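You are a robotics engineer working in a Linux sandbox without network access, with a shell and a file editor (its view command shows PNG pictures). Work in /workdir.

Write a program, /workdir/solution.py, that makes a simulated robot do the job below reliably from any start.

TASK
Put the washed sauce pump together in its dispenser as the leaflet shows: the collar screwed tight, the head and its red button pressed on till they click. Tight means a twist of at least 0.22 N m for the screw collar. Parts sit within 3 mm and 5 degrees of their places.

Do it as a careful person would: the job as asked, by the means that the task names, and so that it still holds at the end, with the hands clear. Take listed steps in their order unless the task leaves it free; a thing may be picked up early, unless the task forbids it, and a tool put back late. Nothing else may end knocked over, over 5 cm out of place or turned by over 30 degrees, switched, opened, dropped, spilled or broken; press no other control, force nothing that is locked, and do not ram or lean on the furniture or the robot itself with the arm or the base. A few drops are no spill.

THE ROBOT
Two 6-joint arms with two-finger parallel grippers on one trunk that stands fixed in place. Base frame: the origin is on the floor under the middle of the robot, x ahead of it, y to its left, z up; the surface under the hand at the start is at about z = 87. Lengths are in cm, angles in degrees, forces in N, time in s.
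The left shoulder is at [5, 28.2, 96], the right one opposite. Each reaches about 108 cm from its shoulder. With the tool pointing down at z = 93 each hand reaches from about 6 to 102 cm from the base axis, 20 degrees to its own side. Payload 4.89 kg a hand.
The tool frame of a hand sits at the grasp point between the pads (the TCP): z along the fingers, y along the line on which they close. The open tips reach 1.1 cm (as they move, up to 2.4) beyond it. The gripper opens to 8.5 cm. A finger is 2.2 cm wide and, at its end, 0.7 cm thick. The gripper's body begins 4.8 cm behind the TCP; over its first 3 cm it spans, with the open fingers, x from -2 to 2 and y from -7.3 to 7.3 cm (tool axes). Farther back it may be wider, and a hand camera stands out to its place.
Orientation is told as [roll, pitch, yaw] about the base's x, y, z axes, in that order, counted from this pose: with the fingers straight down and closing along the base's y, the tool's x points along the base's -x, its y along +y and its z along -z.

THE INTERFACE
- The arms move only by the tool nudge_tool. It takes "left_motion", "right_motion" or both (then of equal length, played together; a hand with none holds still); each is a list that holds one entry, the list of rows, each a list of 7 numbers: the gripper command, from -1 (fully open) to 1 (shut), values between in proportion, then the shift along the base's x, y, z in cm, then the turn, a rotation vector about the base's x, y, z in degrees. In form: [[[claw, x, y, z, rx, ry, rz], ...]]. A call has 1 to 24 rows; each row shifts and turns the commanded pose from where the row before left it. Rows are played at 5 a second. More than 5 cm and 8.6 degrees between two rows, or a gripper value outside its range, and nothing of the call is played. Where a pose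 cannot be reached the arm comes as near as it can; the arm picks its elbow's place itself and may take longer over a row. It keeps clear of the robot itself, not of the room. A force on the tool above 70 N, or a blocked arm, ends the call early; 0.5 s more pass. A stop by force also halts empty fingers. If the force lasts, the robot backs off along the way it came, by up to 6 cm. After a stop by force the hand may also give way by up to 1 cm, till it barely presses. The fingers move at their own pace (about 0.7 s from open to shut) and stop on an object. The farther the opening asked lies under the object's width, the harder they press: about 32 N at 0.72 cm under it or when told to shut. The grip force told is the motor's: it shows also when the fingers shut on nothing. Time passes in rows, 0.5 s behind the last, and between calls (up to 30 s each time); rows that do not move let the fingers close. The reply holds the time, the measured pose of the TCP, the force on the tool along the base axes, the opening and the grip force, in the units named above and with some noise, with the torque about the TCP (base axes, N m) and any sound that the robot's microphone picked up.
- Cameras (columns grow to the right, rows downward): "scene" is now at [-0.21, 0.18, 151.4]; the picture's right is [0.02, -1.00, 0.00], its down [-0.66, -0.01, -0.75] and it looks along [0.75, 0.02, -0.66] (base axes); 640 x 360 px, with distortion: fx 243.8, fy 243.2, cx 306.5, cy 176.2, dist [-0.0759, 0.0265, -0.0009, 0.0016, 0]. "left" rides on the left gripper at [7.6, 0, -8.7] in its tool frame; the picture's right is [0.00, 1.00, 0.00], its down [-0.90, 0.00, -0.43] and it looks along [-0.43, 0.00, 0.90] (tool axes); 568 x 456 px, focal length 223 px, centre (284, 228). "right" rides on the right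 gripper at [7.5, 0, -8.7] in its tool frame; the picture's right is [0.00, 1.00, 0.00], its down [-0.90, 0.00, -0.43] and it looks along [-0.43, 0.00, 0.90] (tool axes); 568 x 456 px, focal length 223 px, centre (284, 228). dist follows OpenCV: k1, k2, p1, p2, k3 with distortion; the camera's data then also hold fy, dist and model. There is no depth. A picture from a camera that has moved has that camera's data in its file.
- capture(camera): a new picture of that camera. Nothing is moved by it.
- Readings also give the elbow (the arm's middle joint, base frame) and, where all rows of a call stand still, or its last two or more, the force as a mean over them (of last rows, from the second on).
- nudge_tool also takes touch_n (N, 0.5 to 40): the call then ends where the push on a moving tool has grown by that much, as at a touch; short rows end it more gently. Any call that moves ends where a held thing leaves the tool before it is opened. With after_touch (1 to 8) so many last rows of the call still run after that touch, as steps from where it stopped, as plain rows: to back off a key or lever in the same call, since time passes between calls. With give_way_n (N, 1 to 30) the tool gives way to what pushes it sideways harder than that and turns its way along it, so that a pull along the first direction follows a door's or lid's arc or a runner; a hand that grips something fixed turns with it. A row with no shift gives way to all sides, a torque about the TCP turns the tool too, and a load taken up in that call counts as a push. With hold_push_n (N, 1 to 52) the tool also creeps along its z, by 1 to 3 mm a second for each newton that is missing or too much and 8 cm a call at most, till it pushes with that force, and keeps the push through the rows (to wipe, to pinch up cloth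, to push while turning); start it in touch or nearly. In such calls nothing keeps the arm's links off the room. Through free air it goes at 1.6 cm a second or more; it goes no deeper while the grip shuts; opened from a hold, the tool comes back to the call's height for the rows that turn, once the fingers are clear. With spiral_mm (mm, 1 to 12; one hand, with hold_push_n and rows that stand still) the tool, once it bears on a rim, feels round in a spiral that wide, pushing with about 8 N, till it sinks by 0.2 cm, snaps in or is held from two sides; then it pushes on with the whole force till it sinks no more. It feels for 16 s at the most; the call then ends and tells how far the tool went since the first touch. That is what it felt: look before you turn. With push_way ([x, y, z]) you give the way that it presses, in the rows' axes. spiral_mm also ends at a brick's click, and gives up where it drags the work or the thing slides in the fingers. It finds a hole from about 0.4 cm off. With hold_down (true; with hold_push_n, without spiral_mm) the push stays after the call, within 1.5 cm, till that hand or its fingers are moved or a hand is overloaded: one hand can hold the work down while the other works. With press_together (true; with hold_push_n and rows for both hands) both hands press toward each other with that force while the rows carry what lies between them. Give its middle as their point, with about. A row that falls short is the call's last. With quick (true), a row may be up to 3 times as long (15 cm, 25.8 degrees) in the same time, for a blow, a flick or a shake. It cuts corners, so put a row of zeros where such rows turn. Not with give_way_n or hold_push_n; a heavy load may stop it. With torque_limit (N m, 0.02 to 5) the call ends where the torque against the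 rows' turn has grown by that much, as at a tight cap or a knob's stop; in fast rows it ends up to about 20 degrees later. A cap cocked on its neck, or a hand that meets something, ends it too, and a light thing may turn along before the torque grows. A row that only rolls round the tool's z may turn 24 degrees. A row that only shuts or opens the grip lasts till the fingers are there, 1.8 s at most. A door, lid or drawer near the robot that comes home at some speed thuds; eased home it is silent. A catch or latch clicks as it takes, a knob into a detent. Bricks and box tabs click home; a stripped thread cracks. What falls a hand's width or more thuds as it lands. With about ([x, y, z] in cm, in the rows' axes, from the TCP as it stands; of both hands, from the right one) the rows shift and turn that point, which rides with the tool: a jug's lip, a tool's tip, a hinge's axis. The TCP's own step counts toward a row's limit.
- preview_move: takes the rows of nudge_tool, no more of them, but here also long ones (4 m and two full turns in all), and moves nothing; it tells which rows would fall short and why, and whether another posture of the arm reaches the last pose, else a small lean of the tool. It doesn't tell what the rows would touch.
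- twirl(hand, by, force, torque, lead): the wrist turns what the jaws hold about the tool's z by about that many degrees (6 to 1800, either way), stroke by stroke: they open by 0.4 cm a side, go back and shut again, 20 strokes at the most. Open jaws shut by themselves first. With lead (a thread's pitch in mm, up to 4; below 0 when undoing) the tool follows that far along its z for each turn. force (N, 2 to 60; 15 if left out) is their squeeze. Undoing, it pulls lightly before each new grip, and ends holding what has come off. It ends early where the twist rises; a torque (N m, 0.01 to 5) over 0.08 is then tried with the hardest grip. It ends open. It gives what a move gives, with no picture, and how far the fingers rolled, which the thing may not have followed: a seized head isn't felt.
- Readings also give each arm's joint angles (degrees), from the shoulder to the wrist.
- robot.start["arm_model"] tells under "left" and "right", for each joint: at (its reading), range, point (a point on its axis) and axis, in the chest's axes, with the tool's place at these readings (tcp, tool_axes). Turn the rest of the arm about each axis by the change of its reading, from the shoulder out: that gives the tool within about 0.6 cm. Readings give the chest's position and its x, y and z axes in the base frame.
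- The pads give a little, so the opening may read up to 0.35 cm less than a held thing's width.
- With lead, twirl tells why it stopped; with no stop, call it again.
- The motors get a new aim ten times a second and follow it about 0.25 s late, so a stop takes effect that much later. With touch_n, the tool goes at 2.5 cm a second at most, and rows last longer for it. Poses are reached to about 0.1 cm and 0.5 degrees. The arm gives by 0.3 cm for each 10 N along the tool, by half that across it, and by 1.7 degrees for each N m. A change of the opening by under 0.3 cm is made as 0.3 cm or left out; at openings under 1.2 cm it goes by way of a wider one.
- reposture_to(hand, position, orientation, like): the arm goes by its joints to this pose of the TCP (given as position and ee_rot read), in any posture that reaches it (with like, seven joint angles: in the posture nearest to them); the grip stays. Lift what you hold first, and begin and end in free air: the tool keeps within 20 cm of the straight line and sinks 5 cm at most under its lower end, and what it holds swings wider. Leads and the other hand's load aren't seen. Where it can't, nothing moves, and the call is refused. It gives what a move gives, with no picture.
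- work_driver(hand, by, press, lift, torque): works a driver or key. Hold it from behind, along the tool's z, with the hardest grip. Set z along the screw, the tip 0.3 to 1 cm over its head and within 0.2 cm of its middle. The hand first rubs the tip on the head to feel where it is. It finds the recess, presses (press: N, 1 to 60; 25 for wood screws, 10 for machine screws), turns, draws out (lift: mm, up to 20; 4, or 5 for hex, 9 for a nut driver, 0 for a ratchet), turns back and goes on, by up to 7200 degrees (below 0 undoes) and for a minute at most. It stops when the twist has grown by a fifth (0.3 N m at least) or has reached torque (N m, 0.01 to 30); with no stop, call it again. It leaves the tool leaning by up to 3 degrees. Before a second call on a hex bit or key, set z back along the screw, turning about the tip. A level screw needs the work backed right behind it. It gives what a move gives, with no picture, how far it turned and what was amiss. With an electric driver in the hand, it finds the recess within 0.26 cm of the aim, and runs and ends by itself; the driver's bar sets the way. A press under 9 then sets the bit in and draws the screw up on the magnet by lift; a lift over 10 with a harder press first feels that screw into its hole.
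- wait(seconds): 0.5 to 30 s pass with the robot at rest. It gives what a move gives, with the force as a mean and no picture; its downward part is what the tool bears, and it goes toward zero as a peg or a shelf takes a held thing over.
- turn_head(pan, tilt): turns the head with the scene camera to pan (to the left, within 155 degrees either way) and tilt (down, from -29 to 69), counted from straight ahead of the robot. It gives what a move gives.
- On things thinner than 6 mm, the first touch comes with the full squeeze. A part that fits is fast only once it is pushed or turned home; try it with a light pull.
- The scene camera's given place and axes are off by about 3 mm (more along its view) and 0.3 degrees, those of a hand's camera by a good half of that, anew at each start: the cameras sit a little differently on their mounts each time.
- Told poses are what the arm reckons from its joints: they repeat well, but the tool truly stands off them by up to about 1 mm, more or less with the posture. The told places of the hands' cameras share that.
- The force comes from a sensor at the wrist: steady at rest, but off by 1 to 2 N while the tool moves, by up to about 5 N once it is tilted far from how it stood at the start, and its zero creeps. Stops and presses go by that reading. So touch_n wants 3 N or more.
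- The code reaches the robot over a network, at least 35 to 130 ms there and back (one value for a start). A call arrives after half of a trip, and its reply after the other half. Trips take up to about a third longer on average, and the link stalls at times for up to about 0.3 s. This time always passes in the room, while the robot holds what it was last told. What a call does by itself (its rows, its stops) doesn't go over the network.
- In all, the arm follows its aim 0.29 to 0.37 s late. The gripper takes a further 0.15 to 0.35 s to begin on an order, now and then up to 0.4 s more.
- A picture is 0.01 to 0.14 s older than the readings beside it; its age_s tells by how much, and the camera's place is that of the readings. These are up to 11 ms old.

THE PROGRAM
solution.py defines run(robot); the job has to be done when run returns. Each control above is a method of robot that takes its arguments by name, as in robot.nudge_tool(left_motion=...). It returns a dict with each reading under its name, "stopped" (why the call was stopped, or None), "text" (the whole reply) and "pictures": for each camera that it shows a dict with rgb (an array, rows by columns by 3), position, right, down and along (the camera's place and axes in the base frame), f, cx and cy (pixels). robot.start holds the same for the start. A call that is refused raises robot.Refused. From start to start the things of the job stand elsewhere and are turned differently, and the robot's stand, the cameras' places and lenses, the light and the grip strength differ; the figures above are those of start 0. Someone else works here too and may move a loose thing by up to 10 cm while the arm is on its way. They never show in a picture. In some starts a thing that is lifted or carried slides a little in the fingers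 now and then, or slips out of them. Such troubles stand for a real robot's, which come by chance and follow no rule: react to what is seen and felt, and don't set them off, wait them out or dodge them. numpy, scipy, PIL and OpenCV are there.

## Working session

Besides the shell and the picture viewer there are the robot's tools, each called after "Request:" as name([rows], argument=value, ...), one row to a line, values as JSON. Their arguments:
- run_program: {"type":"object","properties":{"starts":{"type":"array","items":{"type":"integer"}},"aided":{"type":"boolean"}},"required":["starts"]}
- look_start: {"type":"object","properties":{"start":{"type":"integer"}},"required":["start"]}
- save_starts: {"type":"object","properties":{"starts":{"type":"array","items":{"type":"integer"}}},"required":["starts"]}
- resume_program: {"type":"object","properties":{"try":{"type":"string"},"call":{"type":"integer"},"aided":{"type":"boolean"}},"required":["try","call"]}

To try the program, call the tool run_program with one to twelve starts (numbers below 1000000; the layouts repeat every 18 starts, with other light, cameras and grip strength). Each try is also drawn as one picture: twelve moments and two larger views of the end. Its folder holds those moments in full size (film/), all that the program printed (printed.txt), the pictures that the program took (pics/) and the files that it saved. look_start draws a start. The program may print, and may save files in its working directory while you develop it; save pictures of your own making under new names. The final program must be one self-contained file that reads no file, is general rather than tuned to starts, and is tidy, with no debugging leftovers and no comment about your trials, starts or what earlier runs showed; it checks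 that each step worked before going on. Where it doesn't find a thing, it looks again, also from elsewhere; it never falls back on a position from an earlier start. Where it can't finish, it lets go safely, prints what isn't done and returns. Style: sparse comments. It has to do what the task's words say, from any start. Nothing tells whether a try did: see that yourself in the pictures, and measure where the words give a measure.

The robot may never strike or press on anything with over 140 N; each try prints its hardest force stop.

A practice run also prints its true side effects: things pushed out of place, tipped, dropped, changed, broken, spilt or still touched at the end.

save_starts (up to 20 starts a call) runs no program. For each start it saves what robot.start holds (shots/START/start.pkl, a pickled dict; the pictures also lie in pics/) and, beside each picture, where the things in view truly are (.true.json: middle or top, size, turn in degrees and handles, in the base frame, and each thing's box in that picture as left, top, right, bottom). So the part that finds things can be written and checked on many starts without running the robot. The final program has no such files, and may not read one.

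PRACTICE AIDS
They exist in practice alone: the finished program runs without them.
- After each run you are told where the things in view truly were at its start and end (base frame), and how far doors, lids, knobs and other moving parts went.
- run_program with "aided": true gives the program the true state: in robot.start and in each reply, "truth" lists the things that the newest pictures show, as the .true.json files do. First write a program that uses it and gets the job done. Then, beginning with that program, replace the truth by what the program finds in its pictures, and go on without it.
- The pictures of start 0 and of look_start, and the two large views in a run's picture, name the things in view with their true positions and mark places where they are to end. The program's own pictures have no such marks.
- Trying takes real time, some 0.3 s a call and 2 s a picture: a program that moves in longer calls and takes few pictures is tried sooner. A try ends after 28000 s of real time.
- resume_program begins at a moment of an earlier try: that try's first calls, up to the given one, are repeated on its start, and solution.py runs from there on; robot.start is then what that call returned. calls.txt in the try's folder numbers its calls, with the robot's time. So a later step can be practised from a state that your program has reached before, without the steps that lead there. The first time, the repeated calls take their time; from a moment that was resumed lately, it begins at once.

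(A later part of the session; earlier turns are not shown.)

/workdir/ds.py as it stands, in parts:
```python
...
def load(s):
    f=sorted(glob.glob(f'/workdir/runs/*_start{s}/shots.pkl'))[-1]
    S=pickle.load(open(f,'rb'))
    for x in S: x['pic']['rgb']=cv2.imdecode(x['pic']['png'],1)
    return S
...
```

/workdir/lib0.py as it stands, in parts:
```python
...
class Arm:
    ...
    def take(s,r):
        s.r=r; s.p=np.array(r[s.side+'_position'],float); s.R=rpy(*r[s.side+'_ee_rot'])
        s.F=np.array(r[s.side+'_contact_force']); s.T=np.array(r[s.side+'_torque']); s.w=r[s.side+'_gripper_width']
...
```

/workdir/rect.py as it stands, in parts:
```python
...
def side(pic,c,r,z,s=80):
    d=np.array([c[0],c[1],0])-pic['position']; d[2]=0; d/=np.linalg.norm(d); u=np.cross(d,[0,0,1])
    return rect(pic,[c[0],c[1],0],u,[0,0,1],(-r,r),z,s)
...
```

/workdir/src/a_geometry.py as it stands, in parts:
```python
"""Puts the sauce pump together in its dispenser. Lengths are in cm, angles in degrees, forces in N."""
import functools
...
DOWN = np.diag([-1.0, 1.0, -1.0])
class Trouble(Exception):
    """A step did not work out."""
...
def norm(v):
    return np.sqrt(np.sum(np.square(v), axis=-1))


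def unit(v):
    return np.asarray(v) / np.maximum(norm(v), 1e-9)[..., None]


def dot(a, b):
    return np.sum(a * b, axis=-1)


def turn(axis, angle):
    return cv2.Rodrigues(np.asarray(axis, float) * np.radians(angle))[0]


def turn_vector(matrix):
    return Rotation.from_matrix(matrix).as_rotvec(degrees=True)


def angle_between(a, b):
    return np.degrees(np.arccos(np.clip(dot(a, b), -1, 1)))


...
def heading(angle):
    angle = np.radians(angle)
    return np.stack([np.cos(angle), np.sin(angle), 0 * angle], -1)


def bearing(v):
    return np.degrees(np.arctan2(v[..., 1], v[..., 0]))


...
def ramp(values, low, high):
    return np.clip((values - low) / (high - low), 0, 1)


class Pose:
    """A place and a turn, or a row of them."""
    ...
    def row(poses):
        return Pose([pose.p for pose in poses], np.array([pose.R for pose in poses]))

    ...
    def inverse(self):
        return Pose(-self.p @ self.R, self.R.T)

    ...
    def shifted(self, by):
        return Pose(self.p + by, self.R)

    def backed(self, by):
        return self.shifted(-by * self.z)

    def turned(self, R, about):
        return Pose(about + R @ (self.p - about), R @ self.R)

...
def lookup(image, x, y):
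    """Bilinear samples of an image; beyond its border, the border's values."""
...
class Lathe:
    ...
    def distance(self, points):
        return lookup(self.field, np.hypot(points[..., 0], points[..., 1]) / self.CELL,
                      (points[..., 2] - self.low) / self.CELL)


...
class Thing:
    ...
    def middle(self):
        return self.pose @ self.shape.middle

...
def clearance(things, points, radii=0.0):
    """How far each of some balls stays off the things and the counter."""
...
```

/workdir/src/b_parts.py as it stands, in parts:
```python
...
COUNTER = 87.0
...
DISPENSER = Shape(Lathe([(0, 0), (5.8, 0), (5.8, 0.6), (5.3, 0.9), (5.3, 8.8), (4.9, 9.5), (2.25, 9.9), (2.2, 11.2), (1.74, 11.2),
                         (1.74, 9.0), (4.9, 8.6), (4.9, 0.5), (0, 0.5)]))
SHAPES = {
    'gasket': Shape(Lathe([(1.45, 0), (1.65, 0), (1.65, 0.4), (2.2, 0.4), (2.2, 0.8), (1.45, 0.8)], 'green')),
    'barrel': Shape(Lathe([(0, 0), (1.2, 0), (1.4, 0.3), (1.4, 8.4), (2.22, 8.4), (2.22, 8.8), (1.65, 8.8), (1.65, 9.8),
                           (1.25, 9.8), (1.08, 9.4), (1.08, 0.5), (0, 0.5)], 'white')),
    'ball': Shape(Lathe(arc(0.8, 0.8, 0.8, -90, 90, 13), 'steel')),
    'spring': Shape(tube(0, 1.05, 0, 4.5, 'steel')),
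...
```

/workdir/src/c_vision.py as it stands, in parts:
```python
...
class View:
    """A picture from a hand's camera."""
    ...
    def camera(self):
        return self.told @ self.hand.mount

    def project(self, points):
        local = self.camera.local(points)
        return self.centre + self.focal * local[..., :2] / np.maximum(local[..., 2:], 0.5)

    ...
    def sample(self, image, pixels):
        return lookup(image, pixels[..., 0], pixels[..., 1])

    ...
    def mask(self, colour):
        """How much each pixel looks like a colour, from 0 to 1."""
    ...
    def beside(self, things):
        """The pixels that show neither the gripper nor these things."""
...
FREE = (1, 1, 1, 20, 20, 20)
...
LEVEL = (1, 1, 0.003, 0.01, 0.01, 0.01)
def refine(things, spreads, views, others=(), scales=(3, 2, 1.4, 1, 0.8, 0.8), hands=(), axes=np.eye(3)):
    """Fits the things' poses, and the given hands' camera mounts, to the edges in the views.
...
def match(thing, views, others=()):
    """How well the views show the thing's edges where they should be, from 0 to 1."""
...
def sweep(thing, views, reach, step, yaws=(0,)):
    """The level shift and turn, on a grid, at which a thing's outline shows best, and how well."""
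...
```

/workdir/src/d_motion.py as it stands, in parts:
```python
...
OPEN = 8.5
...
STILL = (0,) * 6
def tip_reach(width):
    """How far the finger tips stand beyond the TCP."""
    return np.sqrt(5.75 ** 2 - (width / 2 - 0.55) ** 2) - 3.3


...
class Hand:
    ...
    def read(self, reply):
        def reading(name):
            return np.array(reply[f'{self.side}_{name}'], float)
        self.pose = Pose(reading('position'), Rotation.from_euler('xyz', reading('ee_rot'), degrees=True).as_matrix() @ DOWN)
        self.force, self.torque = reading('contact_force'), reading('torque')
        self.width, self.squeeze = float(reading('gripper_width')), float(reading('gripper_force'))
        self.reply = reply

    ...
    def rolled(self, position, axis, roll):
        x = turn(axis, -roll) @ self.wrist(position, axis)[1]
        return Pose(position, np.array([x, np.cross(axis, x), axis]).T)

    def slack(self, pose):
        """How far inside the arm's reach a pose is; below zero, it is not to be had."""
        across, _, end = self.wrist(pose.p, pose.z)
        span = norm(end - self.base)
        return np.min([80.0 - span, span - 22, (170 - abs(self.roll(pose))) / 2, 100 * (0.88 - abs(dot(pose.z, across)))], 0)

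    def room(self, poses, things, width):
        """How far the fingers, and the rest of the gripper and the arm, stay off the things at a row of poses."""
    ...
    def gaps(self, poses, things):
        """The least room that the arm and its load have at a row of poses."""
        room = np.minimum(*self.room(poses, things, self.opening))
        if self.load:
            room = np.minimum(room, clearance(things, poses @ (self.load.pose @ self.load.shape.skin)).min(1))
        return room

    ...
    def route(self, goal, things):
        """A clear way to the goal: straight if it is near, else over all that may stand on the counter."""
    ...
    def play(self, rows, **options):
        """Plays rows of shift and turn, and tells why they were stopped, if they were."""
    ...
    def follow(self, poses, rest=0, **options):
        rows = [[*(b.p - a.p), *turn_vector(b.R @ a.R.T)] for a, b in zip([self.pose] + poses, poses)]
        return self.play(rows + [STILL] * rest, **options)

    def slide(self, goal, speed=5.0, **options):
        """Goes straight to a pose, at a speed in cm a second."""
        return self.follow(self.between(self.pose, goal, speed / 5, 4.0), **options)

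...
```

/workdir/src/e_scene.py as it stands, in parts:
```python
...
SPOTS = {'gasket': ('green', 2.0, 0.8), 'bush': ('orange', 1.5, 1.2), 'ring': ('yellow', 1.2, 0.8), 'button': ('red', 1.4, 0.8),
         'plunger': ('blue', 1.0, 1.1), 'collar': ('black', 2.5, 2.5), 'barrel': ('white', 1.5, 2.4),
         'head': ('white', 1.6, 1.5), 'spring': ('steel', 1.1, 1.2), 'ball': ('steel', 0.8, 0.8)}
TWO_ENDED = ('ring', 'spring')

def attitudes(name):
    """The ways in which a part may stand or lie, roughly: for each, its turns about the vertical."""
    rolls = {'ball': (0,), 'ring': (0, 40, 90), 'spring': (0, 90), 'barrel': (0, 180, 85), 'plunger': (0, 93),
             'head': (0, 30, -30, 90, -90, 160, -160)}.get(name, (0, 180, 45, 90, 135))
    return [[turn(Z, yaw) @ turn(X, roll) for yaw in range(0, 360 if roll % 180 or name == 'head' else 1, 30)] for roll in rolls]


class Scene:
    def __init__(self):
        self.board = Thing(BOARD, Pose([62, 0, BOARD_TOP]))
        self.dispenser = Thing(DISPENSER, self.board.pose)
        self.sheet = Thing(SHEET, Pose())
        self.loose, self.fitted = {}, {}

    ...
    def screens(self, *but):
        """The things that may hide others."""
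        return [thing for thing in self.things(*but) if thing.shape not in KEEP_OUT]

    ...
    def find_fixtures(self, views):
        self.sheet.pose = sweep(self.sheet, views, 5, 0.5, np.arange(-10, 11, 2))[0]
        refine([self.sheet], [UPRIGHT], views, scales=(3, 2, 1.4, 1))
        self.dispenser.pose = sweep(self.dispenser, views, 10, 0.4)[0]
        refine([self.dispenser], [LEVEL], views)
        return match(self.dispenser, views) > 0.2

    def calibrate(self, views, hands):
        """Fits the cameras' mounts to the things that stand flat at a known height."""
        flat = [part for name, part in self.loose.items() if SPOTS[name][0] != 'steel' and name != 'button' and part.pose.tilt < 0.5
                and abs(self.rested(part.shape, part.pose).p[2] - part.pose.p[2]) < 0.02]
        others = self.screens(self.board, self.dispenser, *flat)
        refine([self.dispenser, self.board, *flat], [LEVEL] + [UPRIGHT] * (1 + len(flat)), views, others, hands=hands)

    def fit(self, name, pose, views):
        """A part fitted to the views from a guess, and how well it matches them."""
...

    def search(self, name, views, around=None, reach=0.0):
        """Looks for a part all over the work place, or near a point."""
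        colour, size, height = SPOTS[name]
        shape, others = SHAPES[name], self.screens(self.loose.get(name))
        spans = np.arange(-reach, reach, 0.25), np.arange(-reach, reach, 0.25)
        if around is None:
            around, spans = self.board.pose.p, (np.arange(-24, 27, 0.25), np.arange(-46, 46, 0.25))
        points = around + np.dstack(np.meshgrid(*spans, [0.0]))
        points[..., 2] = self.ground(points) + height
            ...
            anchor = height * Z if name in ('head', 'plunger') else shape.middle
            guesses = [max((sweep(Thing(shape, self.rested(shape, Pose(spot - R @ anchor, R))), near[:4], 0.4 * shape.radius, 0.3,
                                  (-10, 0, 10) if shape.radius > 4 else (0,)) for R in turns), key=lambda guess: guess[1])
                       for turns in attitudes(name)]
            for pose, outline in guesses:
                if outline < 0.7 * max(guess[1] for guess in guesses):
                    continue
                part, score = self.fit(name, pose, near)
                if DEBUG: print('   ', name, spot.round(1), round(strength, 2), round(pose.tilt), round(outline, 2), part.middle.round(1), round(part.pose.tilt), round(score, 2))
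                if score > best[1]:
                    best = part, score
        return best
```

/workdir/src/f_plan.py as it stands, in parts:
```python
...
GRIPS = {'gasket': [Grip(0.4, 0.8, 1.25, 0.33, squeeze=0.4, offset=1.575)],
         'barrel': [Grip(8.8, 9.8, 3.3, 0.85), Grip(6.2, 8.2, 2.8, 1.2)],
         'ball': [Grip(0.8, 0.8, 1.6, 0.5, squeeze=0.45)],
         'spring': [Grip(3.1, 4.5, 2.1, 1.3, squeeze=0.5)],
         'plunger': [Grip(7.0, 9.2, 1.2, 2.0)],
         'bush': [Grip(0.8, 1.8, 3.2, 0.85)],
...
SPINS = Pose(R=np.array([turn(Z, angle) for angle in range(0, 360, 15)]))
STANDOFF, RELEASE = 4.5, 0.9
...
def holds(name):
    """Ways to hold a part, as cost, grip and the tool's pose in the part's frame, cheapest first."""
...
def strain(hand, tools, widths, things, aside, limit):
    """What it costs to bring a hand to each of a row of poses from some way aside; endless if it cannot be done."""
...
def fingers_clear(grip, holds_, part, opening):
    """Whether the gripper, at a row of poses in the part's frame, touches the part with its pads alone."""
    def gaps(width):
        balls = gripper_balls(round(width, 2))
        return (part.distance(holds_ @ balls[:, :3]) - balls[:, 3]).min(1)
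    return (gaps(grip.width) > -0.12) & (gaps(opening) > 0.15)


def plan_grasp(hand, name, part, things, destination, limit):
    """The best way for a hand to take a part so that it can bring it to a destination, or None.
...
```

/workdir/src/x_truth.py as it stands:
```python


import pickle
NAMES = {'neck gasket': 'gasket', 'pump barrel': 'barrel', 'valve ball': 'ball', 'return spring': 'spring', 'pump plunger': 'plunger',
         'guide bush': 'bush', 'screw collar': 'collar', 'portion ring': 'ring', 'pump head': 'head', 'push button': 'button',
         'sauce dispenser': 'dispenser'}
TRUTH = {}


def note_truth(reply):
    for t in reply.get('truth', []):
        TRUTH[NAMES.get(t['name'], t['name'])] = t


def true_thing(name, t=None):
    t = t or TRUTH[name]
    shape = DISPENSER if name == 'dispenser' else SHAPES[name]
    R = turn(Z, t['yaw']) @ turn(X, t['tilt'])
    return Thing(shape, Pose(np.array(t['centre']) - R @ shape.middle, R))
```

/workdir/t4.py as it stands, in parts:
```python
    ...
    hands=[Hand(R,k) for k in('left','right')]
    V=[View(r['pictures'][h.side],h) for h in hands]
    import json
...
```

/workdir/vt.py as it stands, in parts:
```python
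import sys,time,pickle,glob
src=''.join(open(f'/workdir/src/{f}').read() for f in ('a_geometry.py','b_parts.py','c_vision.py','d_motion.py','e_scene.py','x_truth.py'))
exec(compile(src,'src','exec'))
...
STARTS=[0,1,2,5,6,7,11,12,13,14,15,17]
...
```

```bash
cd /workdir && python3 - <<'E'
e=open('src/e_scene.py').read()
e=e.replace('''    def search(self, name, views, around=None, reach=0.0):''','''    def track(self, name, views):
        """Refits a loose part, either way up, to close views; it is forgotten if they do not show it."""
        part = self.loose[name]
        fits = [self.fit(name, part.pose, views)]
        if name in ('gasket', 'bush', 'collar', 'button'):
            fits.append(self.fit(name, part.pose.turned(turn(part.pose.x, 180), part.middle), views))
        found, score = max(fits, key=lambda fit: fit[1] + 0.02 * fit[0].pose.z[2])
        if DEBUG: print('    track', name, [(round(s, 2), round(p.pose.tilt)) for p, s in fits])
        if score < enough(name):
            return self.lose(name, part.middle)
        self.loose[name] = found
        return True

    def lose(self, name, near):
        self.loose.pop(name, None)
        self.clues[name] = near

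    def search(self, name, views, around=None, reach=0.0):''')
e=e.replace("self.loose, self.fitted = {}, {}","self.loose, self.fitted, self.clues = {}, {}, {}")
e=e.replace('''def attitudes(name):''','''def enough(name):
    """The match above which a part counts as seen."""
    return {'ball': 0.15, 'spring': 0.2}.get(name, 0.33)


def attitudes(name):''')
e=e.replace("if DEBUG: print('   ', name, spot","if DEBUG > 1: print('   ', name, spot")
e=e.replace('''                if score > best[1]:
                    best = part, score
        return best''','''                score += 0.05 * (part.pose.z[2] - 1)
                if score > best[1]:
                    best = part, score
        if DEBUG: print('    search', name, best[0] and best[0].middle.round(1), best[0] and round(best[0].pose.tilt), round(best[1], 2))
        if best[1] < enough(name):
            return False
        self.loose[name] = best[0]
        return True''')
e=e.replace('''    def calibrate(self''','''    def track_dispenser(self, views):
        """Refits the dispenser to the views; what is fitted to it goes along."""
        def fitted_from(pose):
            stack = [Thing(part.shape, part.pose.shifted(pose.p - self.dispenser.pose.p)) for part in self.fitted.values()]
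            found = Thing(DISPENSER, pose)
            refine([found], [LEVEL], views, stack)
            return found.pose, match(found, views, stack)
        pose, score = fitted_from(self.dispenser.pose)
        if score < 0.35:
            pose, score = max((pose, score), fitted_from(sweep(self.dispenser, views, 12, 0.4)[0]), key=lambda fit: fit[1])
        if DEBUG: print('    dispenser', (pose.p - self.dispenser.pose.p).round(2), round(score, 2))
        if score < 0.25:
            raise Trouble('the dispenser is not to be seen')
        for part in self.fitted.values():
            part.pose = part.pose.shifted(pose.p - self.dispenser.pose.p)
        self.dispenser.pose = pose

    def label_bearing(self, views):
        """Which way the dispenser's red label faces."""
        angles = np.arange(0, 360, 0.5)
        outward = heading(angles)[:, None]
        points = self.dispenser.pose.p + 5.3 * outward + np.arange(1.5, 8, 0.1)[:, None] * Z
        total, weights = np.zeros((2, *points.shape[:2]))
        for view in views:
            weight = ramp(dot(unit(view.camera.p - points), outward), 0.25, 1) ** 2
            weight *= view.sample(view.beside(self.loose.values()), view.project(points))
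            total, weights = total + weight * view.sample(view.mask('red'), view.project(points)), weights + weight
        red = ndimage.uniform_filter1d(total / (weights + 1e-3), 8, axis=1).max(1)
        stretches, count = ndimage.label(ndimage.grey_closing(red, 30) > 0.4)
        if count:
            label = angles[stretches == 1 + np.bincount(stretches)[1:].argmax()]
            if DEBUG: print('    label', label[0], label[-1])
            if np.ptp(label) > 35:
                return label.mean()
        return None

    def calibrate(self''')
e=e.replace('''        self.dispenser.pose = sweep(self.dispenser, views, 10, 0.4)[0]
        refine([self.dispenser], [LEVEL], views)
        return match(self.dispenser, views) > 0.2
''','''        self.track_dispenser(views)
''')
open('src/e_scene.py','w').write(e)
E
cat > src/g_job.py <<'E'


# ---------------------------------------------------------------- the job

@dataclass(frozen=True)
class Seat:
    """Over the dispenser's foot: where a part's bottom is brought and where it first meets the pump; how far it may fall."""
    height: float
    entry: float
    fall: float


SEATS = {'gasket': Seat(10.8, 11.2, 0.3), 'barrel': Seat(3.2, 11.6, 3.0), 'ball': Seat(12.75, 13.0, 0.7),
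         'spring': Seat(10.0, 13.0, 1.6), 'plunger': Seat(10.0, 13.0, 0.1), 'bush': Seat(12.2, 19.4, 0.5),
         'collar': Seat(10.85, 15.3, 0.5), 'ring': Seat(14.45, 19.4, 1.5), 'head': Seat(18.15, 19.4, 0.1),
         'button': Seat(20.55, 21.25, 0.1)}
HOVER = 2.5
COLLAR_TIGHT = 9.95


class Job:
    def __init__(self, robot):
        self.robot = robot
        self.hands = [Hand(robot, 'left'), Hand(robot, 'right')]
        self.scene = Scene()
        self.parked = set()
        self.witness = None  # the hand whose camera last measured the pump
        self.spout = None

    # -- getting about

    def look(self, hand):
        return View(self.robot.capture(camera=hand.side)['pictures'][hand.side], hand)

    def travel(self, hand, pose):
        stopped = hand.follow(hand.route(pose, self.scene.things()), rest=1)
        if stopped or norm(hand.pose.p - pose.p) > 1:
            raise Trouble(stopped or 'the arm fell short')

    def park(self, hand):
        if hand not in self.parked:
            self.travel(hand, hand.rolled(np.array([38.0, hand.sign * 48, COUNTER + 33]), -Z, 0))
            self.parked.add(hand)

    def go(self, hand, pose):
        self.park(self.hands[hand is self.hands[0]])
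        self.parked.discard(hand)
        self.travel(hand, pose)

    def circle(self, hand, station, rolls=(-115, 0, 115)):
        """Pictures from round a place of the TCP, or from as near to it as the arm gets."""
        offsets = np.array(sorted(itertools.product(range(-15, 7, 3), range(-12, 13, 3), (0, 3, 6)), key=norm))
        hand.opening, views = OPEN, []
        for roll in sorted(rolls, reverse=bool(hand.roll(hand.pose) > 0)):
            poses = Pose.row([hand.rolled(station + offset, -Z, roll) for offset in offsets])
            good = np.flatnonzero((hand.slack(poses) > 0.5) & (hand.gaps(poses, self.scene.things()) > 2))
            if len(good):
                self.go(hand, poses[good[0]])
                views.append(self.look(hand))
        return views

    def nearest_hand(self, point):
        return max(self.hands, key=lambda hand: min(hand.slack(hand.rolled(point, -Z, 0)), 6) + 0.1 * hand.sign * point[1])

    # -- finding things

    def find_board(self):
        views = [View(self.robot.start['pictures'][hand.side], hand) for hand in self.hands]
        for x in (48, 38, 58):
            if self.scene.find_board(views):
                return
            for hand in self.hands:
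                hand.slide(hand.rolled(np.array([x, hand.sign * 18, COUNTER + 33]), turn(Y, -12) @ -Z, 0), 12, rest=1)
            views = [self.look(hand) for hand in self.hands]
        raise Trouble('the parts board is not to be seen')

    def survey(self, ahead=3.0):
        """Looks over the whole work place with both hands, and for all the parts that are missing."""
        views = []
        for hand in sorted(self.hands, key=lambda hand: hand in self.parked):
            for aside in (27, 8):
                views += self.circle(hand, self.scene.board.pose @ [ahead, hand.sign * aside, 23])
        return views

    def search(self, name):
        clue = self.scene.clues.pop(name, None)
        if clue is not None:
            station = np.array([*clue[:2], COUNTER + 24])
            if self.scene.search(name, self.circle(self.nearest_hand(station), station), clue, 14):
                return
        for ahead in (3, -10):
            if self.scene.search(name, self.survey(ahead)):
                return
        raise Trouble('it is not to be seen')

    def take_stock(self):
        scene = self.scene
        self.find_board()
        views = self.survey()
        scene.find_fixtures(views)
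        scene.calibrate(views, self.hands)
        for name in SPOTS:
            scene.search(name, views)
        scene.calibrate(views, self.hands)

    def inspect(self, hand):
        """Looks at the pump from all round."""
        top = max((part.pose @ part.shape.skin)[:, 2].max() for part in (self.scene.dispenser, *self.scene.fitted.values()))
        views = self.circle(hand, np.array([*self.scene.dispenser.pose.p[:2], max(top + 5, COUNTER + 21)]))
        self.scene.track_dispenser(views)
        self.witness = hand
        return views

    def find_label(self):
        foot = self.scene.dispenser.pose.p
        hand, views = self.witness, []
        for aside in (0, 8, -8):
            views += self.circle(hand, foot + [-13, aside, 17], rolls=(0,))
            label = self.scene.label_bearing(views)
            if label is not None:
                self.spout = label + 90
                return
        raise Trouble("the dispenser's label is not to be seen")

    # -- planning

    def seat(self, name):
        return Pose(self.scene.dispenser.pose.p + SEATS[name].height * Z, turn(Z, self.spout if name == 'head' else 0))

    def onto_pump(self, name, things):
        seat, pump = SEATS[name], [self.scene.dispenser, *self.scene.fitted.values()]
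        goals = self.seat(name) @ (SPINS[:1] if name == 'head' else SPINS)
        lifts = np.arange(0, seat.fall + 0.01, 0.05)

        def destination(hand, grip, hold, limit):
            widths = grip.width, grip.width + RELEASE
            if (180 - hold.tilt) / 30 >= limit:
                return np.inf, None
            tools = (goals[0] @ hold).shifted(lifts[:, None] * Z)
            tight = np.flatnonzero(np.minimum(*[hand.room(tools, pump, width)[0] for width in widths]) < 0.075)
            if len(tight) and tight[-1] == len(lifts) - 1:
                return np.inf, None
            lift = lifts[tight[-1] + 1] if len(tight) else 0
            ends = goals.shifted(lift * Z)
            costs = strain(hand, ends @ hold, widths, things, (seat.entry + HOVER - seat.height - lift) * Z, limit)
            return costs.min() + 0.3 * lift + (180 - hold.tilt) / 150, ends[costs.argmin()]
        return destination

    def onto_counter(self, name, things, upright):
        """A free spot in front of the board, with the part standing or lying on its side."""
        shape = SHAPES[name]
        spots = self.scene.board.pose @ [(-17, aside, 0) for aside in (0, 10, -10, 20, -20)]
        spots = [spot for spot in spots if clearance(things, spot[None] + 6 * Z)[0] > 5.5
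                 and all(norm((spot - part.middle)[:2]) > 8 for part in self.scene.loose.values() if part in things)]

        def destination(hand, grip, hold, limit):
            R = np.eye(3) if upright else max((turn(hold.y, side) for side in (90, -90)), key=lambda R: -(R @ hold.z)[2])
            if not spots or angle_between(R @ hold.z, -Z) / 30 >= min(limit, 2.1):
                return np.inf, None
            rest = Pose(-R @ shape.middle * [1, 1, 0] - (shape.skin @ R.T)[:, 2].min() * Z, R)
            for lift in (0, 0.3):
                ends = Pose([*spots[0][:2], COUNTER + lift]) @ SPINS @ rest
                tools = ends @ hold
                costs = strain(hand, tools, (grip.width, grip.width + RELEASE), things, -STANDOFF * tools.z, limit)
                if np.isfinite(costs.min()):
                    break
            return costs.min() + 2 * lift, ends[costs.argmin()]
        return destination

    def plan(self, name, first=None):
        """The best grasp that brings the part onto the pump; failing that, one that brings it where it is easier to take."""
        part = self.scene.loose[name]
        things = self.scene.things(part)
        twins = [part]
        if name in TWO_ENDED and part.pose.tilt > 25:
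            twins.append(Thing(part.shape, part.pose.turned(turn(part.pose.x, 180), part.middle)))
        first = first or self.nearest_hand(part.middle + 5 * Z)
        for final, destination in ((True, self.onto_pump(name, things)), (False, self.onto_counter(name, things, True)),
                                   (False, self.onto_counter(name, things, False))):
            best, limit = None, 7.5
            for hand, twin in itertools.product(sorted(self.hands, key=lambda hand: hand is not first), twins):
                plan = plan_grasp(hand, name, twin, things, destination, limit - 0.5 * (hand is not first and best is not None))
                if plan:
                    best, limit, plan.final, self.scene.loose[name] = plan, plan.cost, final, twin
            if best:
                return best
        raise Trouble('no grasp reaches it')

    # -- handling

    def holding(self, hand, grip):
        return abs(hand.width - grip.width + 0.1) < 0.4 and hand.width > hand.opening + 0.12

    def fetch(self, name):
        """Picks a part up and returns the plan that it was taken by."""
        scene = self.scene
        if name not in scene.loose:
            self.search(name)
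        hand = self.plan(name).hand
        if hand is not self.witness:
            self.inspect(hand)
        part = scene.loose[name]
        top = (part.pose @ part.shape.skin)[:, 2].max()
        views = self.circle(hand, np.array([*part.middle[:2], max(top + 6, part.middle[2] + 10)]))
        if not scene.track(name, views):
            raise Trouble('it is no longer where it was seen')
        plan = self.plan(name, hand)
        hand, part = plan.hand, scene.loose[name]
        tool = part.pose @ plan.hold
        self.note('plan', name, plan)
        hand.opening = plan.opening
        self.go(hand, tool.backed(STANDOFF))
        others = scene.screens(part)
        last = match(part, [self.look(hand)], others)
        self.note('last look', name, last)
        if last < 0.4 * enough(name):
            scene.lose(name, part.middle)
            raise Trouble('it is no longer where it was seen')
        if plan.grip.offset:
            stopped = hand.slide(tool.backed(0.7), 2, touch_n=4) or hand.slide(tool.backed(-0.2), 0.3, touch_n=3)
        else:
            stopped = hand.slide(tool, 1.5, touch_n=4)
        self.note('down', name, hand, tool)
        if stopped and norm(hand.pose.p - tool.p) > 0.3:
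            raise Trouble('the fingers met something on the way down')
        hand.grip(plan.grip.width - plan.grip.squeeze)
        self.note('closed', name, hand, tool)
        if not self.holding(hand, plan.grip):
            raise Trouble('the fingers did not close on it')
        hand.load = Thing(part.shape, Pose(hand.pose.p + (tool.p - hand.pose.p) @ tool.y * tool.y * 0, hand.pose.R).inverse() @ part.pose)
        hand.load.pose = hand.load.pose.shifted((plan.hold.inverse().p - hand.load.pose.p) * Y)
        if name == 'ball':
            hand.load.pose = hand.load.pose.turned(DOWN @ hand.load.pose.R.T, hand.load.middle)
        scene.lose(name, part.middle)
        stopped = hand.slide(hand.pose.shifted(4 * Z), 4)
        if stopped or not self.holding(hand, plan.grip):
            raise Trouble('it slipped out of the fingers')
        return plan

    def see_load(self, hand, name):
        """Measures how the part sits in the fingers, where it may have slid."""
        view, expected = self.look(hand), hand.pose @ hand.load.pose
        fits = []
        for slid in (0, 0.5, 1.0):
            part = Thing(hand.load.shape, expected.shifted(-slid * Z))
            refine([part], [(0.08, 0.03, 0.3 if slid else 0.15, 0.3, 2, 2)], [view], axes=hand.pose.R)
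            fits.append((match(part, [view]) - 0.05 * bool(slid), part))
        score, part = max(fits, key=lambda fit: fit[0])
        self.note('load', name, hand, part, fits)
        if score > enough(name):
            hand.load.pose = hand.pose.inverse() @ part.pose
        return view

    def let_go(self, hand, width):
        hand.grip(width + RELEASE)
        hand.load = None
        hand.slide(hand.pose.backed(STANDOFF))

    def set_down(self, plan, name):
        hand = plan.hand
        self.go(hand, (plan.goal @ hand.load.pose.inverse()).shifted(4 * Z))
        self.see_load(hand, name)
        hand.slide((plan.goal @ hand.load.pose.inverse()).shifted(-0.2 * Z), 1, touch_n=3)
        part = Thing(hand.load.shape, hand.pose @ hand.load.pose)
        self.let_go(hand, plan.grip.width)
        self.scene.loose[name] = part

    def put_on(self, plan, name):
        """Brings the held part to its seat on the pump."""
        hand, seat = plan.hand, SEATS[name]
        for attempt in range(3):
            cost, goal = self.onto_pump(name, self.scene.things())(hand, plan.grip, self.upright_hold(hand), 9)
            if not np.isfinite(cost):
                raise Trouble('it sits badly in the fingers')
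            entry = Pose(self.scene.dispenser.pose.p + seat.entry * Z, goal.R)
            if name == 'bush':
                entry = entry.shifted((self.scene.fitted['plunger'].pose @ [0, 0, 9.4] - entry.p) * [1, 1, 0])
            self.go(hand, entry.shifted(HOVER * Z) @ hand.load.pose.inverse())
            self.see_load(hand, name)
            if not self.holding(hand, plan.grip):
                raise Trouble('it slipped out of the fingers')
            hold = hand.load.pose.inverse()
            hand.slide(entry.shifted(max(0.6, goal.p[2] - entry.p[2]) * Z) @ hold, 3, rest=1)
            hand.slide(entry.shifted(max(0.5, goal.p[2] - entry.p[2]) * Z) @ hold, 1)
            self.note('aligned', name, hand)
            inside = entry.shifted(max(-0.8, goal.p[2] - entry.p[2]) * Z)
            stopped = hand.slide(inside @ hold, 0.5, touch_n=4)
            self.note('entered', name, hand, goal @ hold)
            if not stopped and inside.p[2] > goal.p[2] + 0.7:
                stopped = hand.slide(goal.shifted(0.6 * Z) @ hold, 1.5, touch_n=6)
            if not stopped and name != 'ball':
                stopped = hand.slide(goal.shifted(-0.2 * Z) @ hold, 0.4, touch_n=4)
            self.note('seated', name, hand, goal @ hold)
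            short = (hand.pose @ hand.load.pose).p[2] - goal.p[2]
            if short < {'head': 1.15, 'button': 0.45}.get(name, 0.3):
                return goal
            hand.play([STILL] * 2, hold_push_n=8, spiral_mm=4, push_way=[0, 0, -1])
            self.note('spiral', name, hand, goal @ hold)
            short = (hand.pose @ hand.load.pose).p[2] - goal.p[2]
            if short < {'head': 1.0, 'button': 0.3}.get(name, 0.3):
                return goal
            hand.slide(hand.pose.shifted((entry.p[2] + HOVER - goal.p[2] - short) * Z), 3)
        raise Trouble('it does not go on')

    def upright_hold(self, hand):
        return hand.load.pose.inverse()

    def heard_snap(self, hand):
        return any(sound in hand.reply['text'] for sound in ('snap', 'click'))

    def press_held(self, hand, goal):
        """Pushes the held part on till it clicks or would slide in the fingers."""
        end = (goal @ hand.load.pose.inverse()).p[2]
        snapped = False
        for _ in range(14):
            hand.play([(0, 0, -0.1, 0, 0, 0)] * 2)
            self.note('press', '', hand, goal @ hand.load.pose.inverse())
            snapped = self.heard_snap(hand)
            if snapped or hand.force[2] > 28 or hand.pose.p[2] < end - 0.1:
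                break
        hand.play([(0, 0, max(hand.force[2] - 2, 0) / 90, 0, 0, 0)] * 3)
        return snapped

    def press_on_top(self, hand, name):
        """Presses with the finger tips, astride the head's stud or on the button's crown."""
        opening, top = {'head': (1.35, 2.42), 'button': (0.0, 1.4)}[name]
        seat = self.seat(name)
        tools = seat @ SPINS @ Pose((top + tip_reach(opening) + 1.5) * Z, DOWN)
        hand.opening = opening
        self.go(hand, tools[np.argmin(np.abs(hand.roll(tools)) + 1000 * (abs(tools.x @ seat.x) < 0.9))])
        hand.slide(hand.pose.shifted(-1.8 * Z), 0.8, touch_n=4)
        hand.play([STILL] * 8, hold_push_n=34)
        self.note('top', name, hand, hand.pose)
        snapped = self.heard_snap(hand)
        hand.slide(hand.pose.backed(STANDOFF))
        return snapped

    def screw_collar(self, hand):
        """Turns the collar on in strokes till the twist rises, then tightens it in small steps."""
        grip = GRIPS['collar'][0]
        station = self.scene.dispenser.pose.p + (COLLAR_TIGHT + 3.3 + tip_reach(grip.width)) * Z
        total = 0.0
        hand.opening = grip.width + 1.2
        self.go(hand, hand.rolled(station + 5 * Z, -Z, 130))
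        for _ in range(9):
            hand.grip(grip.width + 1.2)
            if norm(hand.pose.p - station) > 2:
                hand.slide(hand.rolled(station, -Z, 130), 2.5, touch_n=6)
            else:
                back = 130 - hand.roll(hand.pose)
                count = int(abs(back) / 22) + 1
                hand.play([(0, 0, 0, 0, 0, back / count)] * count)
                hand.slide(hand.rolled(station, -Z, 130))
            hand.grip(0)
            if not self.holding(hand, grip):
                raise Trouble('the fingers did not close on it')
            start, rest = hand.roll(hand.pose), hand.torque[2]
            step = 20 if total < 800 else 8
            stopped = hand.play([(0, 0, -0.3 * step / 360, 0, 0, -step)] * (240 // step), torque_limit=0.12)
            self.note('stroke', total, hand, hand.pose)
            if stopped:
                for _ in range(20):
                    if hand.torque[2] - rest > 0.36:
                        break
                    hand.play([(0, 0, 0, 0, 0, -1.5), STILL, STILL])
                    self.note('tighten', round(hand.torque[2] - rest, 2), hand, hand.pose)
            total += start - hand.roll(hand.pose)
            if hand.torque[2] - rest > 0.3:
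                self.let_go(hand, grip.width + 0.3)
                return
        self.let_go(hand, grip.width + 0.3)
        raise Trouble('it does not get tight')

    def check(self, hand, name):
        """Looks whether the part sits in its place on the pump."""
        scene = self.scene
        seat = self.seat(name)
        if name == 'collar':
            seat = seat.shifted((COLLAR_TIGHT - SEATS[name].height) * Z)
        if name in ('ball', 'spring'):
            self.go(hand, hand.rolled(seat.p * [1, 1, 0] + [0, 0, COUNTER + 19], -Z, 0))
            self.go(hand, hand.pose.shifted(-7.6 * hand.pose.x))
            self.look(hand)
            return
        part = scene.fitted[name] = Thing(SHAPES[name], seat)
        views = self.inspect(hand)
        seat, others = part.pose, scene.screens(part)
        refine([part], [FREE], views, others)
        self.note('check', name, part, seat, match(part, views, others))

    def fit_part(self, name):
        if name == 'head' and self.spout is None:
            self.find_label()
        plan = self.fetch(name)
        while not plan.final:
            self.set_down(plan, name)
            plan = self.fetch(name)
        hand = plan.hand
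        goal = self.put_on(plan, name)
        snapped = name not in ('head', 'button') or self.press_held(hand, goal)
        self.let_go(hand, plan.grip.width)
        if not snapped:
            self.press_on_top(hand, name)
        if name == 'collar':
            self.screw_collar(hand)
        self.check(hand, name)

    def recover(self, name):
        for hand in self.hands:
            if hand not in self.parked:
                if hand.load:
                    self.scene.lose(name, hand.pose.p)
                hand.load = None
                hand.grip(hand.width + RELEASE)
                hand.slide(hand.pose.backed(STANDOFF))

    def note(self, *args):
        pass

    def run(self):
        self.take_stock()
        for name in SEATS:
            for attempt in range(4):
                try:
                    self.fit_part(name)
                    break
                except Trouble as trouble:
                    print(f'{name}: {trouble}')
                    self.recover(name)
            else:
                print('not done', name)
                break
        for hand in self.hands:
            self.park(hand)


def run(robot):
    Job(robot).run()
E
cat > src/x_dev.py <<'E'


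DEBUG = 1
np.set_printoptions(precision=2, suppress=True, linewidth=200)


class Spy:
    def __init__(self, robot):
        self.robot, self.start, self.shots, self.calls = robot, robot.start, [], 0
        note_truth(robot.start)

    def __getattr__(self, name):
        def call(**kw):
            r = getattr(self.robot, name)(**kw)
            self.calls += 1
            note_truth(r)
            self.seen = [NAMES.get(t['name'], t['name']) for t in r.get('truth', [])]
            if name != 'capture' and (any(w in r['text'] for w in ('heard', 'leant', 'reach', 'blocked', 'left the')) or (r['stopped'] and 'as much as was asked' not in r['stopped'])):
                print('      *', self.calls, r['stopped'], '|', [l[:200] for l in r['text'].split('\n') if any(w in l for w in ('heard', 'leant', 'reach', 'blocked'))])
            return r
        return call


def rel(name):
    if name not in TRUTH or 'dispenser' not in TRUTH:
        return ''
    t = TRUTH[name]
    return f"true {np.subtract(t['centre'], [*TRUTH['dispenser']['centre'][:2], 0])} tilt {t['tilt']} yaw {t['yaw']}"


class DevJob(Job):
    def look(self, hand):
        r = self.robot.capture(camera=hand.side)
        pic = dict(r['pictures'][hand.side])
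        view = View(pic, hand)
        pic['png'] = cv2.imencode('.png', pic.pop('rgb'))[1]
        self.robot.shots.append(dict(tag=getattr(self, 'now', ''), call=self.robot.calls, side=hand.side, pic=pic, p=hand.pose.p, R=hand.pose.R, width=hand.width,
                                     truth=dict(TRUTH), mount=(hand.mount.p, hand.mount.R), load=hand.load and (hand.load.pose.p, hand.load.pose.R),
                                     dispenser=self.scene.dispenser.pose.p, fitted={n: (t.pose.p, t.pose.R) for n, t in self.scene.fitted.items()}))
        return view

    def fit_part(self, name):
        self.now = name
        print(f'== {name} call {self.robot.calls}')
        self.save()
        super().fit_part(name)

    def save(self):
        sc = self.scene
        pp = lambda t: (np.array(t.p), np.array(t.R))
        pickle.dump(dict(mount=[pp(h.mount) for h in self.hands], fix=[pp(t.pose) for t in (sc.board, sc.dispenser, sc.sheet)],
                         loose={n: pp(t.pose) for n, t in sc.loose.items()}, fitted={n: pp(t.pose) for n, t in sc.fitted.items()}),
                    open(f'state{self.robot.calls:03d}.pkl', 'wb'))

    def note(self, what, name, *a):
        err = lambda part: (part.middle - TRUTH[name]['centre']) if name in TRUTH else ''
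        if what == 'plan':
            p, part = a[0], self.scene.loose[name]
            tool = part.pose @ p.hold
            print(f'  plan {p.hand.side} cost {p.cost:.2f} final {p.final} lean {180 - tool.tilt:.0f}/{180 - (p.goal @ p.hold).tilt:.0f} open {p.opening:.2f} '
                  f'hold {p.hold.p} err {err(part)} tilt {part.pose.tilt:.0f}/{TRUTH.get(name, {}).get("tilt")}')
        elif what == 'last look':
            print(f'  last {a[0]:.2f}')
        elif what == 'load':
            hand, part, fits = a
            d = hand.pose.inverse() @ part.pose
            print(f'  load {[round(f[0], 2) for f in fits]} moved {d @ part.shape.middle - hand.load.middle} turned {turn_vector(d.R @ hand.load.pose.R.T).round(1)} '
                  f'err {err(part)} tilt {part.pose.tilt:.1f}/{TRUTH.get(name, {}).get("tilt")} w {hand.width}')
        elif what == 'aligned':
            self.look(a[0])
            print('  aligned', rel(name))
        elif what == 'check':
            part, seat, score = a
            print(f'  check off {part.pose.p - seat.p} tilt {part.pose.tilt:.1f} yaw {bearing(part.pose.x):.1f} m {score:.2f} |', rel(name),
                  '| disp', self.scene.dispenser.pose.p[:2] - TRUTH['dispenser']['centre'][:2] if TRUTH else '', TRUTH.get('dispenser', {}).get('yaw'))
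        else:
            hand, tool = a
            print(f'  {what} {name} d {hand.pose.p - tool.p} w {hand.width} F {hand.force} Tz {hand.torque[2]} roll {hand.roll(hand.pose):.0f}', 'STOP' if hand.reply['stopped'] else '',
                  hand.reply['text'].split('\n')[-1][:200] if what in ('spiral', 'top') else '')


def run(robot):
    spy = Spy(robot)
    try:
        DevJob(spy).run()
    finally:
        pickle.dump(spy.shots, open('dev.pkl', 'wb'))
E
cat > dev.sh <<'E'
#!/bin/bash
cd /workdir; ./build.sh a_geometry.py b_parts.py c_vision.py d_motion.py e_scene.py f_plan.py g_job.py x_truth.py x_dev.py "$@"
E
chmod +x dev.sh; ./dev.sh
sed -i "s/'e_scene.py',/'e_scene.py','f_plan.py','g_job.py',/" vt.py
cat > t11.py <<'E'
from vt import *
class R: pass
for s in ([int(a) for a in sys.argv[1].split(',')] if len(sys.argv)>1 else STARTS):
    R.start=pickle.load(open(f'shots/{s}/start.pkl','rb'))
    job=Job(R); D=pickle.load(open(f'/workdir/v/scene{s}.pkl','rb')); sc=job.scene; job.spout=-90
    for t,p in zip((sc.board,sc.dispenser,sc.sheet),D['fix']): t.pose=Pose(*p)
    sc.loose={n:Thing(SHAPES[n],Pose(*p)) for n,p in D['loose'].items()}
    T=load(s)[17]['truth']
    for n in('gasket','collar'):
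        if T[n]['tilt']==0: sc.loose[n]=true_thing(n,T[n])
    o=[]
    for n in SEATS:
        t0=time.time()
        try:
            p=job.plan(n); tool=sc.loose[n].pose@p.hold
            o.append(f"{n[:4]} {p.hand.side[0]}{'' if p.final else '*'} {p.cost:.1f} {180-tool.tilt:.0f}/{180-(p.goal@p.hold).tilt:.0f} g{(p.opening-p.grip.width)/2:.1f}"+(f" {time.time()-t0:.0f}s" if time.time()-t0>1 else ''))
        except Trouble as e: o.append(f'{n} FAIL {time.time()-t0:.0f}s')
        del sc.loose[n]
        if n not in('ball','spring'): sc.fitted[n]=Thing(SHAPES[n],job.seat(n).shifted(-0.9*Z*(n=='collar')))
    print(s,'|'.join(o))
E
python3 t11.py
```

```text
0 gask l 3.1 40/40 g0.4|barr l 1.7 20/20 g1.0 4s|ball l 1.3 10/10 g1.0 1s|spri l 6.2 34/60 g1.0 12s|plun r 1.5 20/20 g1.0|bush l 1.4 5/20 g1.0|coll r 1.6 20/20 g1.0|ring r 1.8 20/20 g1.0 2s|head r 4.4 34/40 g1.0 4s|butt l 1.3 5/10 g1.0
1 gask l 3.1 40/40 g0.4|barr l 1.7 20/20 g1.0 4s|ball l 0.8 10/10 g1.0|spri l 5.1 41/50 g1.0 12s|plun r 1.5 20/20 g1.0|bush r 1.5 20/20 g1.0 1s|coll r 1.6 20/20 g1.0|ring r 1.9 20/20 g1.0 2s|head r 1.6 20/20 g1.0|butt l 1.6 13/10 g1.0 1s
2 gask l 3.1 40/40 g0.4|barr l 1.7 20/20 g1.0 4s|ball l 0.8 10/10 g1.0|spri l 1.6 20/20 g1.0 1s|plun r 1.5 20/20 g1.0|bush r 1.4 14/20 g1.0|coll r 1.6 20/20 g1.0|ring r 2.1 20/20 g1.0 3s|head r 1.6 20/20 g1.0|butt l 1.7 4/30 g1.0
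5 gask l 3.1 40/40 g0.4|barr l 1.7 20/20 g1.0 2s|ball l 0.8 10/10 g1.0|spri l 4.6 29/60 g1.0 9s|plun r 1.5 20/20 g1.0|bush r* 4.5 40/50 g1.0 15s|coll r 1.6 20/20 g1.0|ring r 1.8 20/20 g1.0 2s|head r 1.7 20/20 g1.0 1s|butt r 1.5 8/20 g1.0
6 gask l 3.1 40/40 g0.4|barr l 1.7 20/20 g1.0 4s|ball l 2.0 20/20 g1.0 3s|spri l 1.6 20/20 g1.0 1s|plun r 1.5 20/20 g1.0|bush r 2.7 3/50 g1.0 2s|coll l 1.7 20/20 g1.0 1s|ring r 1.5 11/20 g1.0|head r 1.8 20/20 g1.0 1s|butt l* 3.6 30/60 g1.0 11s
7 gask l 3.1 40/40 g0.4|barr l 1.7 20/20 g1.0 5s|ball l 0.9 10/10 g1.0|spri l 1.6 20/20 g1.0 2s|plun r 1.5 20/20 g1.0|bush r 1.6 20/20 g1.0 2s|coll r 1.6 20/20 g1.0|ring r 2.3 10/40 g1.0 3s|head r 1.7 20/20 g1.0 1s|butt r 1.3 5/20 g1.0
11 gask l 3.4 40/40 g0.4|barr l 1.7 20/20 g1.0 4s|ball l 1.0 10/10 g1.0|spri l 1.6 20/20 g1.0 1s|plun r 1.5 20/20 g1.0|bush r 1.5 20/20 g1.0 1s|coll r 1.6 20/20 g1.0|ring r 1.8 20/20 g1.0 2s|head r 1.9 15/20 g1.0 1s|butt l 2.3 14/20 g1.0 2s
12 gask l 3.1 40/40 g0.4|barr l 1.7 20/20 g1.0 4s|ball l 0.8 10/10 g1.0|spri l 1.6 20/20 g1.0 1s|plun r 1.5 20/20 g1.0|bush r 1.0 0/20 g1.0|coll r 1.1 6/20 g1.0|ring r 1.8 20/20 g1.0 2s|head r 1.7 20/20 g1.0 1s|butt l 1.6 10/10 g1.0 2s
13 gask l 3.1 40/40 g0.4|barr l 1.7 20/20 g1.0 4s|ball l 1.3 10/10 g1.0 2s|spri l 1.6 20/20 g1.0 1s|plun r 1.5 20/20 g1.0|bush r 1.5 20/20 g1.0|coll r 1.6 20/20 g1.0|ring r 1.8 20/20 g1.0 2s|head r 3.4 30/30 g1.0 4s|butt l* 4.0 30/60 g1.0 13s
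14 gask l 3.3 40/40 g0.4|barr l 1.7 20/20 g1.0 5s|ball l 0.8 10/10 g1.0|spri l 1.6 20/20 g1.0 1s|plun r 1.5 20/20 g1.0|bush r 1.5 20/20 g1.0 1s|coll r 1.6 20/20 g1.0 1s|ring r 1.8 20/20 g1.0 2s|head r 1.6 14/20 g1.0|butt l 1.6 10/10 g1.0 2s
15 gask l 3.1 40/40 g0.4|barr l 1.7 20/20 g1.0 5s|ball l 0.8 10/10 g1.0|spri l 4.4 48/40 g1.0 11s|plun r 1.5 20/20 g1.0|bush r 2.5 14/20 g1.0 4s|coll r 1.6 20/20 g1.0 1s|ring r 1.8 20/20 g1.0 2s|head r 1.7 20/20 g1.0 1s|butt l 1.2 3/20 g1.0
17 gask l 3.1 40/40 g0.4|barr l 1.7 20/20 g1.0 5s|ball l 1.0 10/10 g1.0|spri l 1.6 20/20 g1.0 1s|plun r 1.5 20/20 g1.0|bush r 1.6 20/20 g1.0 1s|coll r 1.7 20/20 g1.0 1s|ring r 1.8 20/20 g1.0 2s|head r 1.8 20/20 g1.0 2s|butt l 2.1 8/30 g1.0 2s
```

```bash
cd /workdir && cat > t12.py <<'E'
from vt import *
for n in ('gasket','collar'):
    for c,g,h in holds(n)[:4]: print(n,round(c,2),h.p,180-h.tilt)
E
python3 t12.py
```

```text
gasket 0.0 [0.   1.57 2.92] 0.0
gasket 0.01 [-0.37  1.57  2.88] 10.000000000000028
gasket 0.01 [0.37 1.57 2.88] 10.000000000000028
gasket 0.02 [-0.72  1.57  2.78] 19.99999999999997
collar 0.0 [0.   0.   4.81] 0.0
collar 0.01 [-0.05  0.    4.79] 10.000000000000028
collar 0.01 [0.05 0.   4.79] 10.000000000000028
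collar 0.02 [-0.11  0.    4.72] 19.99999999999997
```

```bash
cd /workdir && python3 - <<'E'
a=open('src/a_geometry.py').read()
a=a.replace('''        return lookup(self.field, np.hypot(points[..., 0], points[..., 1]) / self.CELL,
                      (points[..., 2] - self.low) / self.CELL)
''','''        r, z = np.hypot(points[..., 0], points[..., 1]) / self.CELL, (points[..., 2] - self.low) / self.CELL
        rows, columns = self.field.shape
        beyond = np.maximum(np.maximum(r - columns, z - rows), np.maximum(-z, 0))
        return lookup(self.field, r, z) + self.CELL * beyond
''')
open('src/a_geometry.py','w').write(a)
E
cat > t12.py <<'E'
from vt import *
class R: pass
s=1
R.start=pickle.load(open(f'shots/{s}/start.pkl','rb'))
job=Job(R); D=pickle.load(open(f'/workdir/v/scene{s}.pkl','rb')); sc=job.scene; job.spout=-90
for t,p in zip((sc.board,sc.dispenser,sc.sheet),D['fix']): t.pose=Pose(*p)
sc.loose={n:Thing(SHAPES[n],Pose(*p)) for n,p in D['loose'].items()}
n='plunger'; c,g,h=holds(n)[0]; hand=job.hands[1]; part=sc.loose[n]; th=sc.things(part)
print(job.onto_pump(n,th)(hand,g,h,9))
tools=part.pose@SPINS@h
print(strain(hand,tools,(1.2,3.2),th,-4.5*tools.z,9)); print(hand.room(tools,th,1.2)); print(hand.slack(tools))
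print(fingers_clear(g,SPINS@h,part.shape,3.2))
E
python3 t12.py
```

```text
(np.float64(0.003456925496956575), <vt.Pose object at 0x7fba1f925ef0>)
[0.02 0.01 0.03 0.06 0.08 0.11 0.13 0.16 0.18 0.21 0.23 0.26 0.67  inf 0.27 0.24 0.22 0.19 0.17 0.14 0.12 0.09 0.07 0.04]
(array([7.21, 7.21, 7.21, 7.21, 7.21, 7.21, 7.21, 7.21, 7.21, 7.21, 7.21, 7.21, 7.21, 7.21, 7.21, 7.21, 7.21, 7.21, 7.21, 7.21, 7.21, 7.21, 7.21, 7.21]), array([10.51, 10.51, 10.51, 10.51, 10.51, 10.51, 10.51, 10.51,  9.93, 10.06, 10.51, 10.51, 10.51, 10.51, 10.51, 10.51, 10.51, 10.51, 10.51, 10.51, 10.51, 10.51, 10.51,
       10.51]))
[20.48 20.48 20.48 20.48 20.48 20.48 20.48 20.48 20.48 20.48 15.85  8.35  0.85 -3.35  4.15 11.65 19.15 20.48 20.48 20.48 20.48 20.48 20.48 20.48]
[ True  True  True  True  True  True  True  True  True  True  True  True  True  True  True  True  True  True  True  True  True  True  True  True]
```

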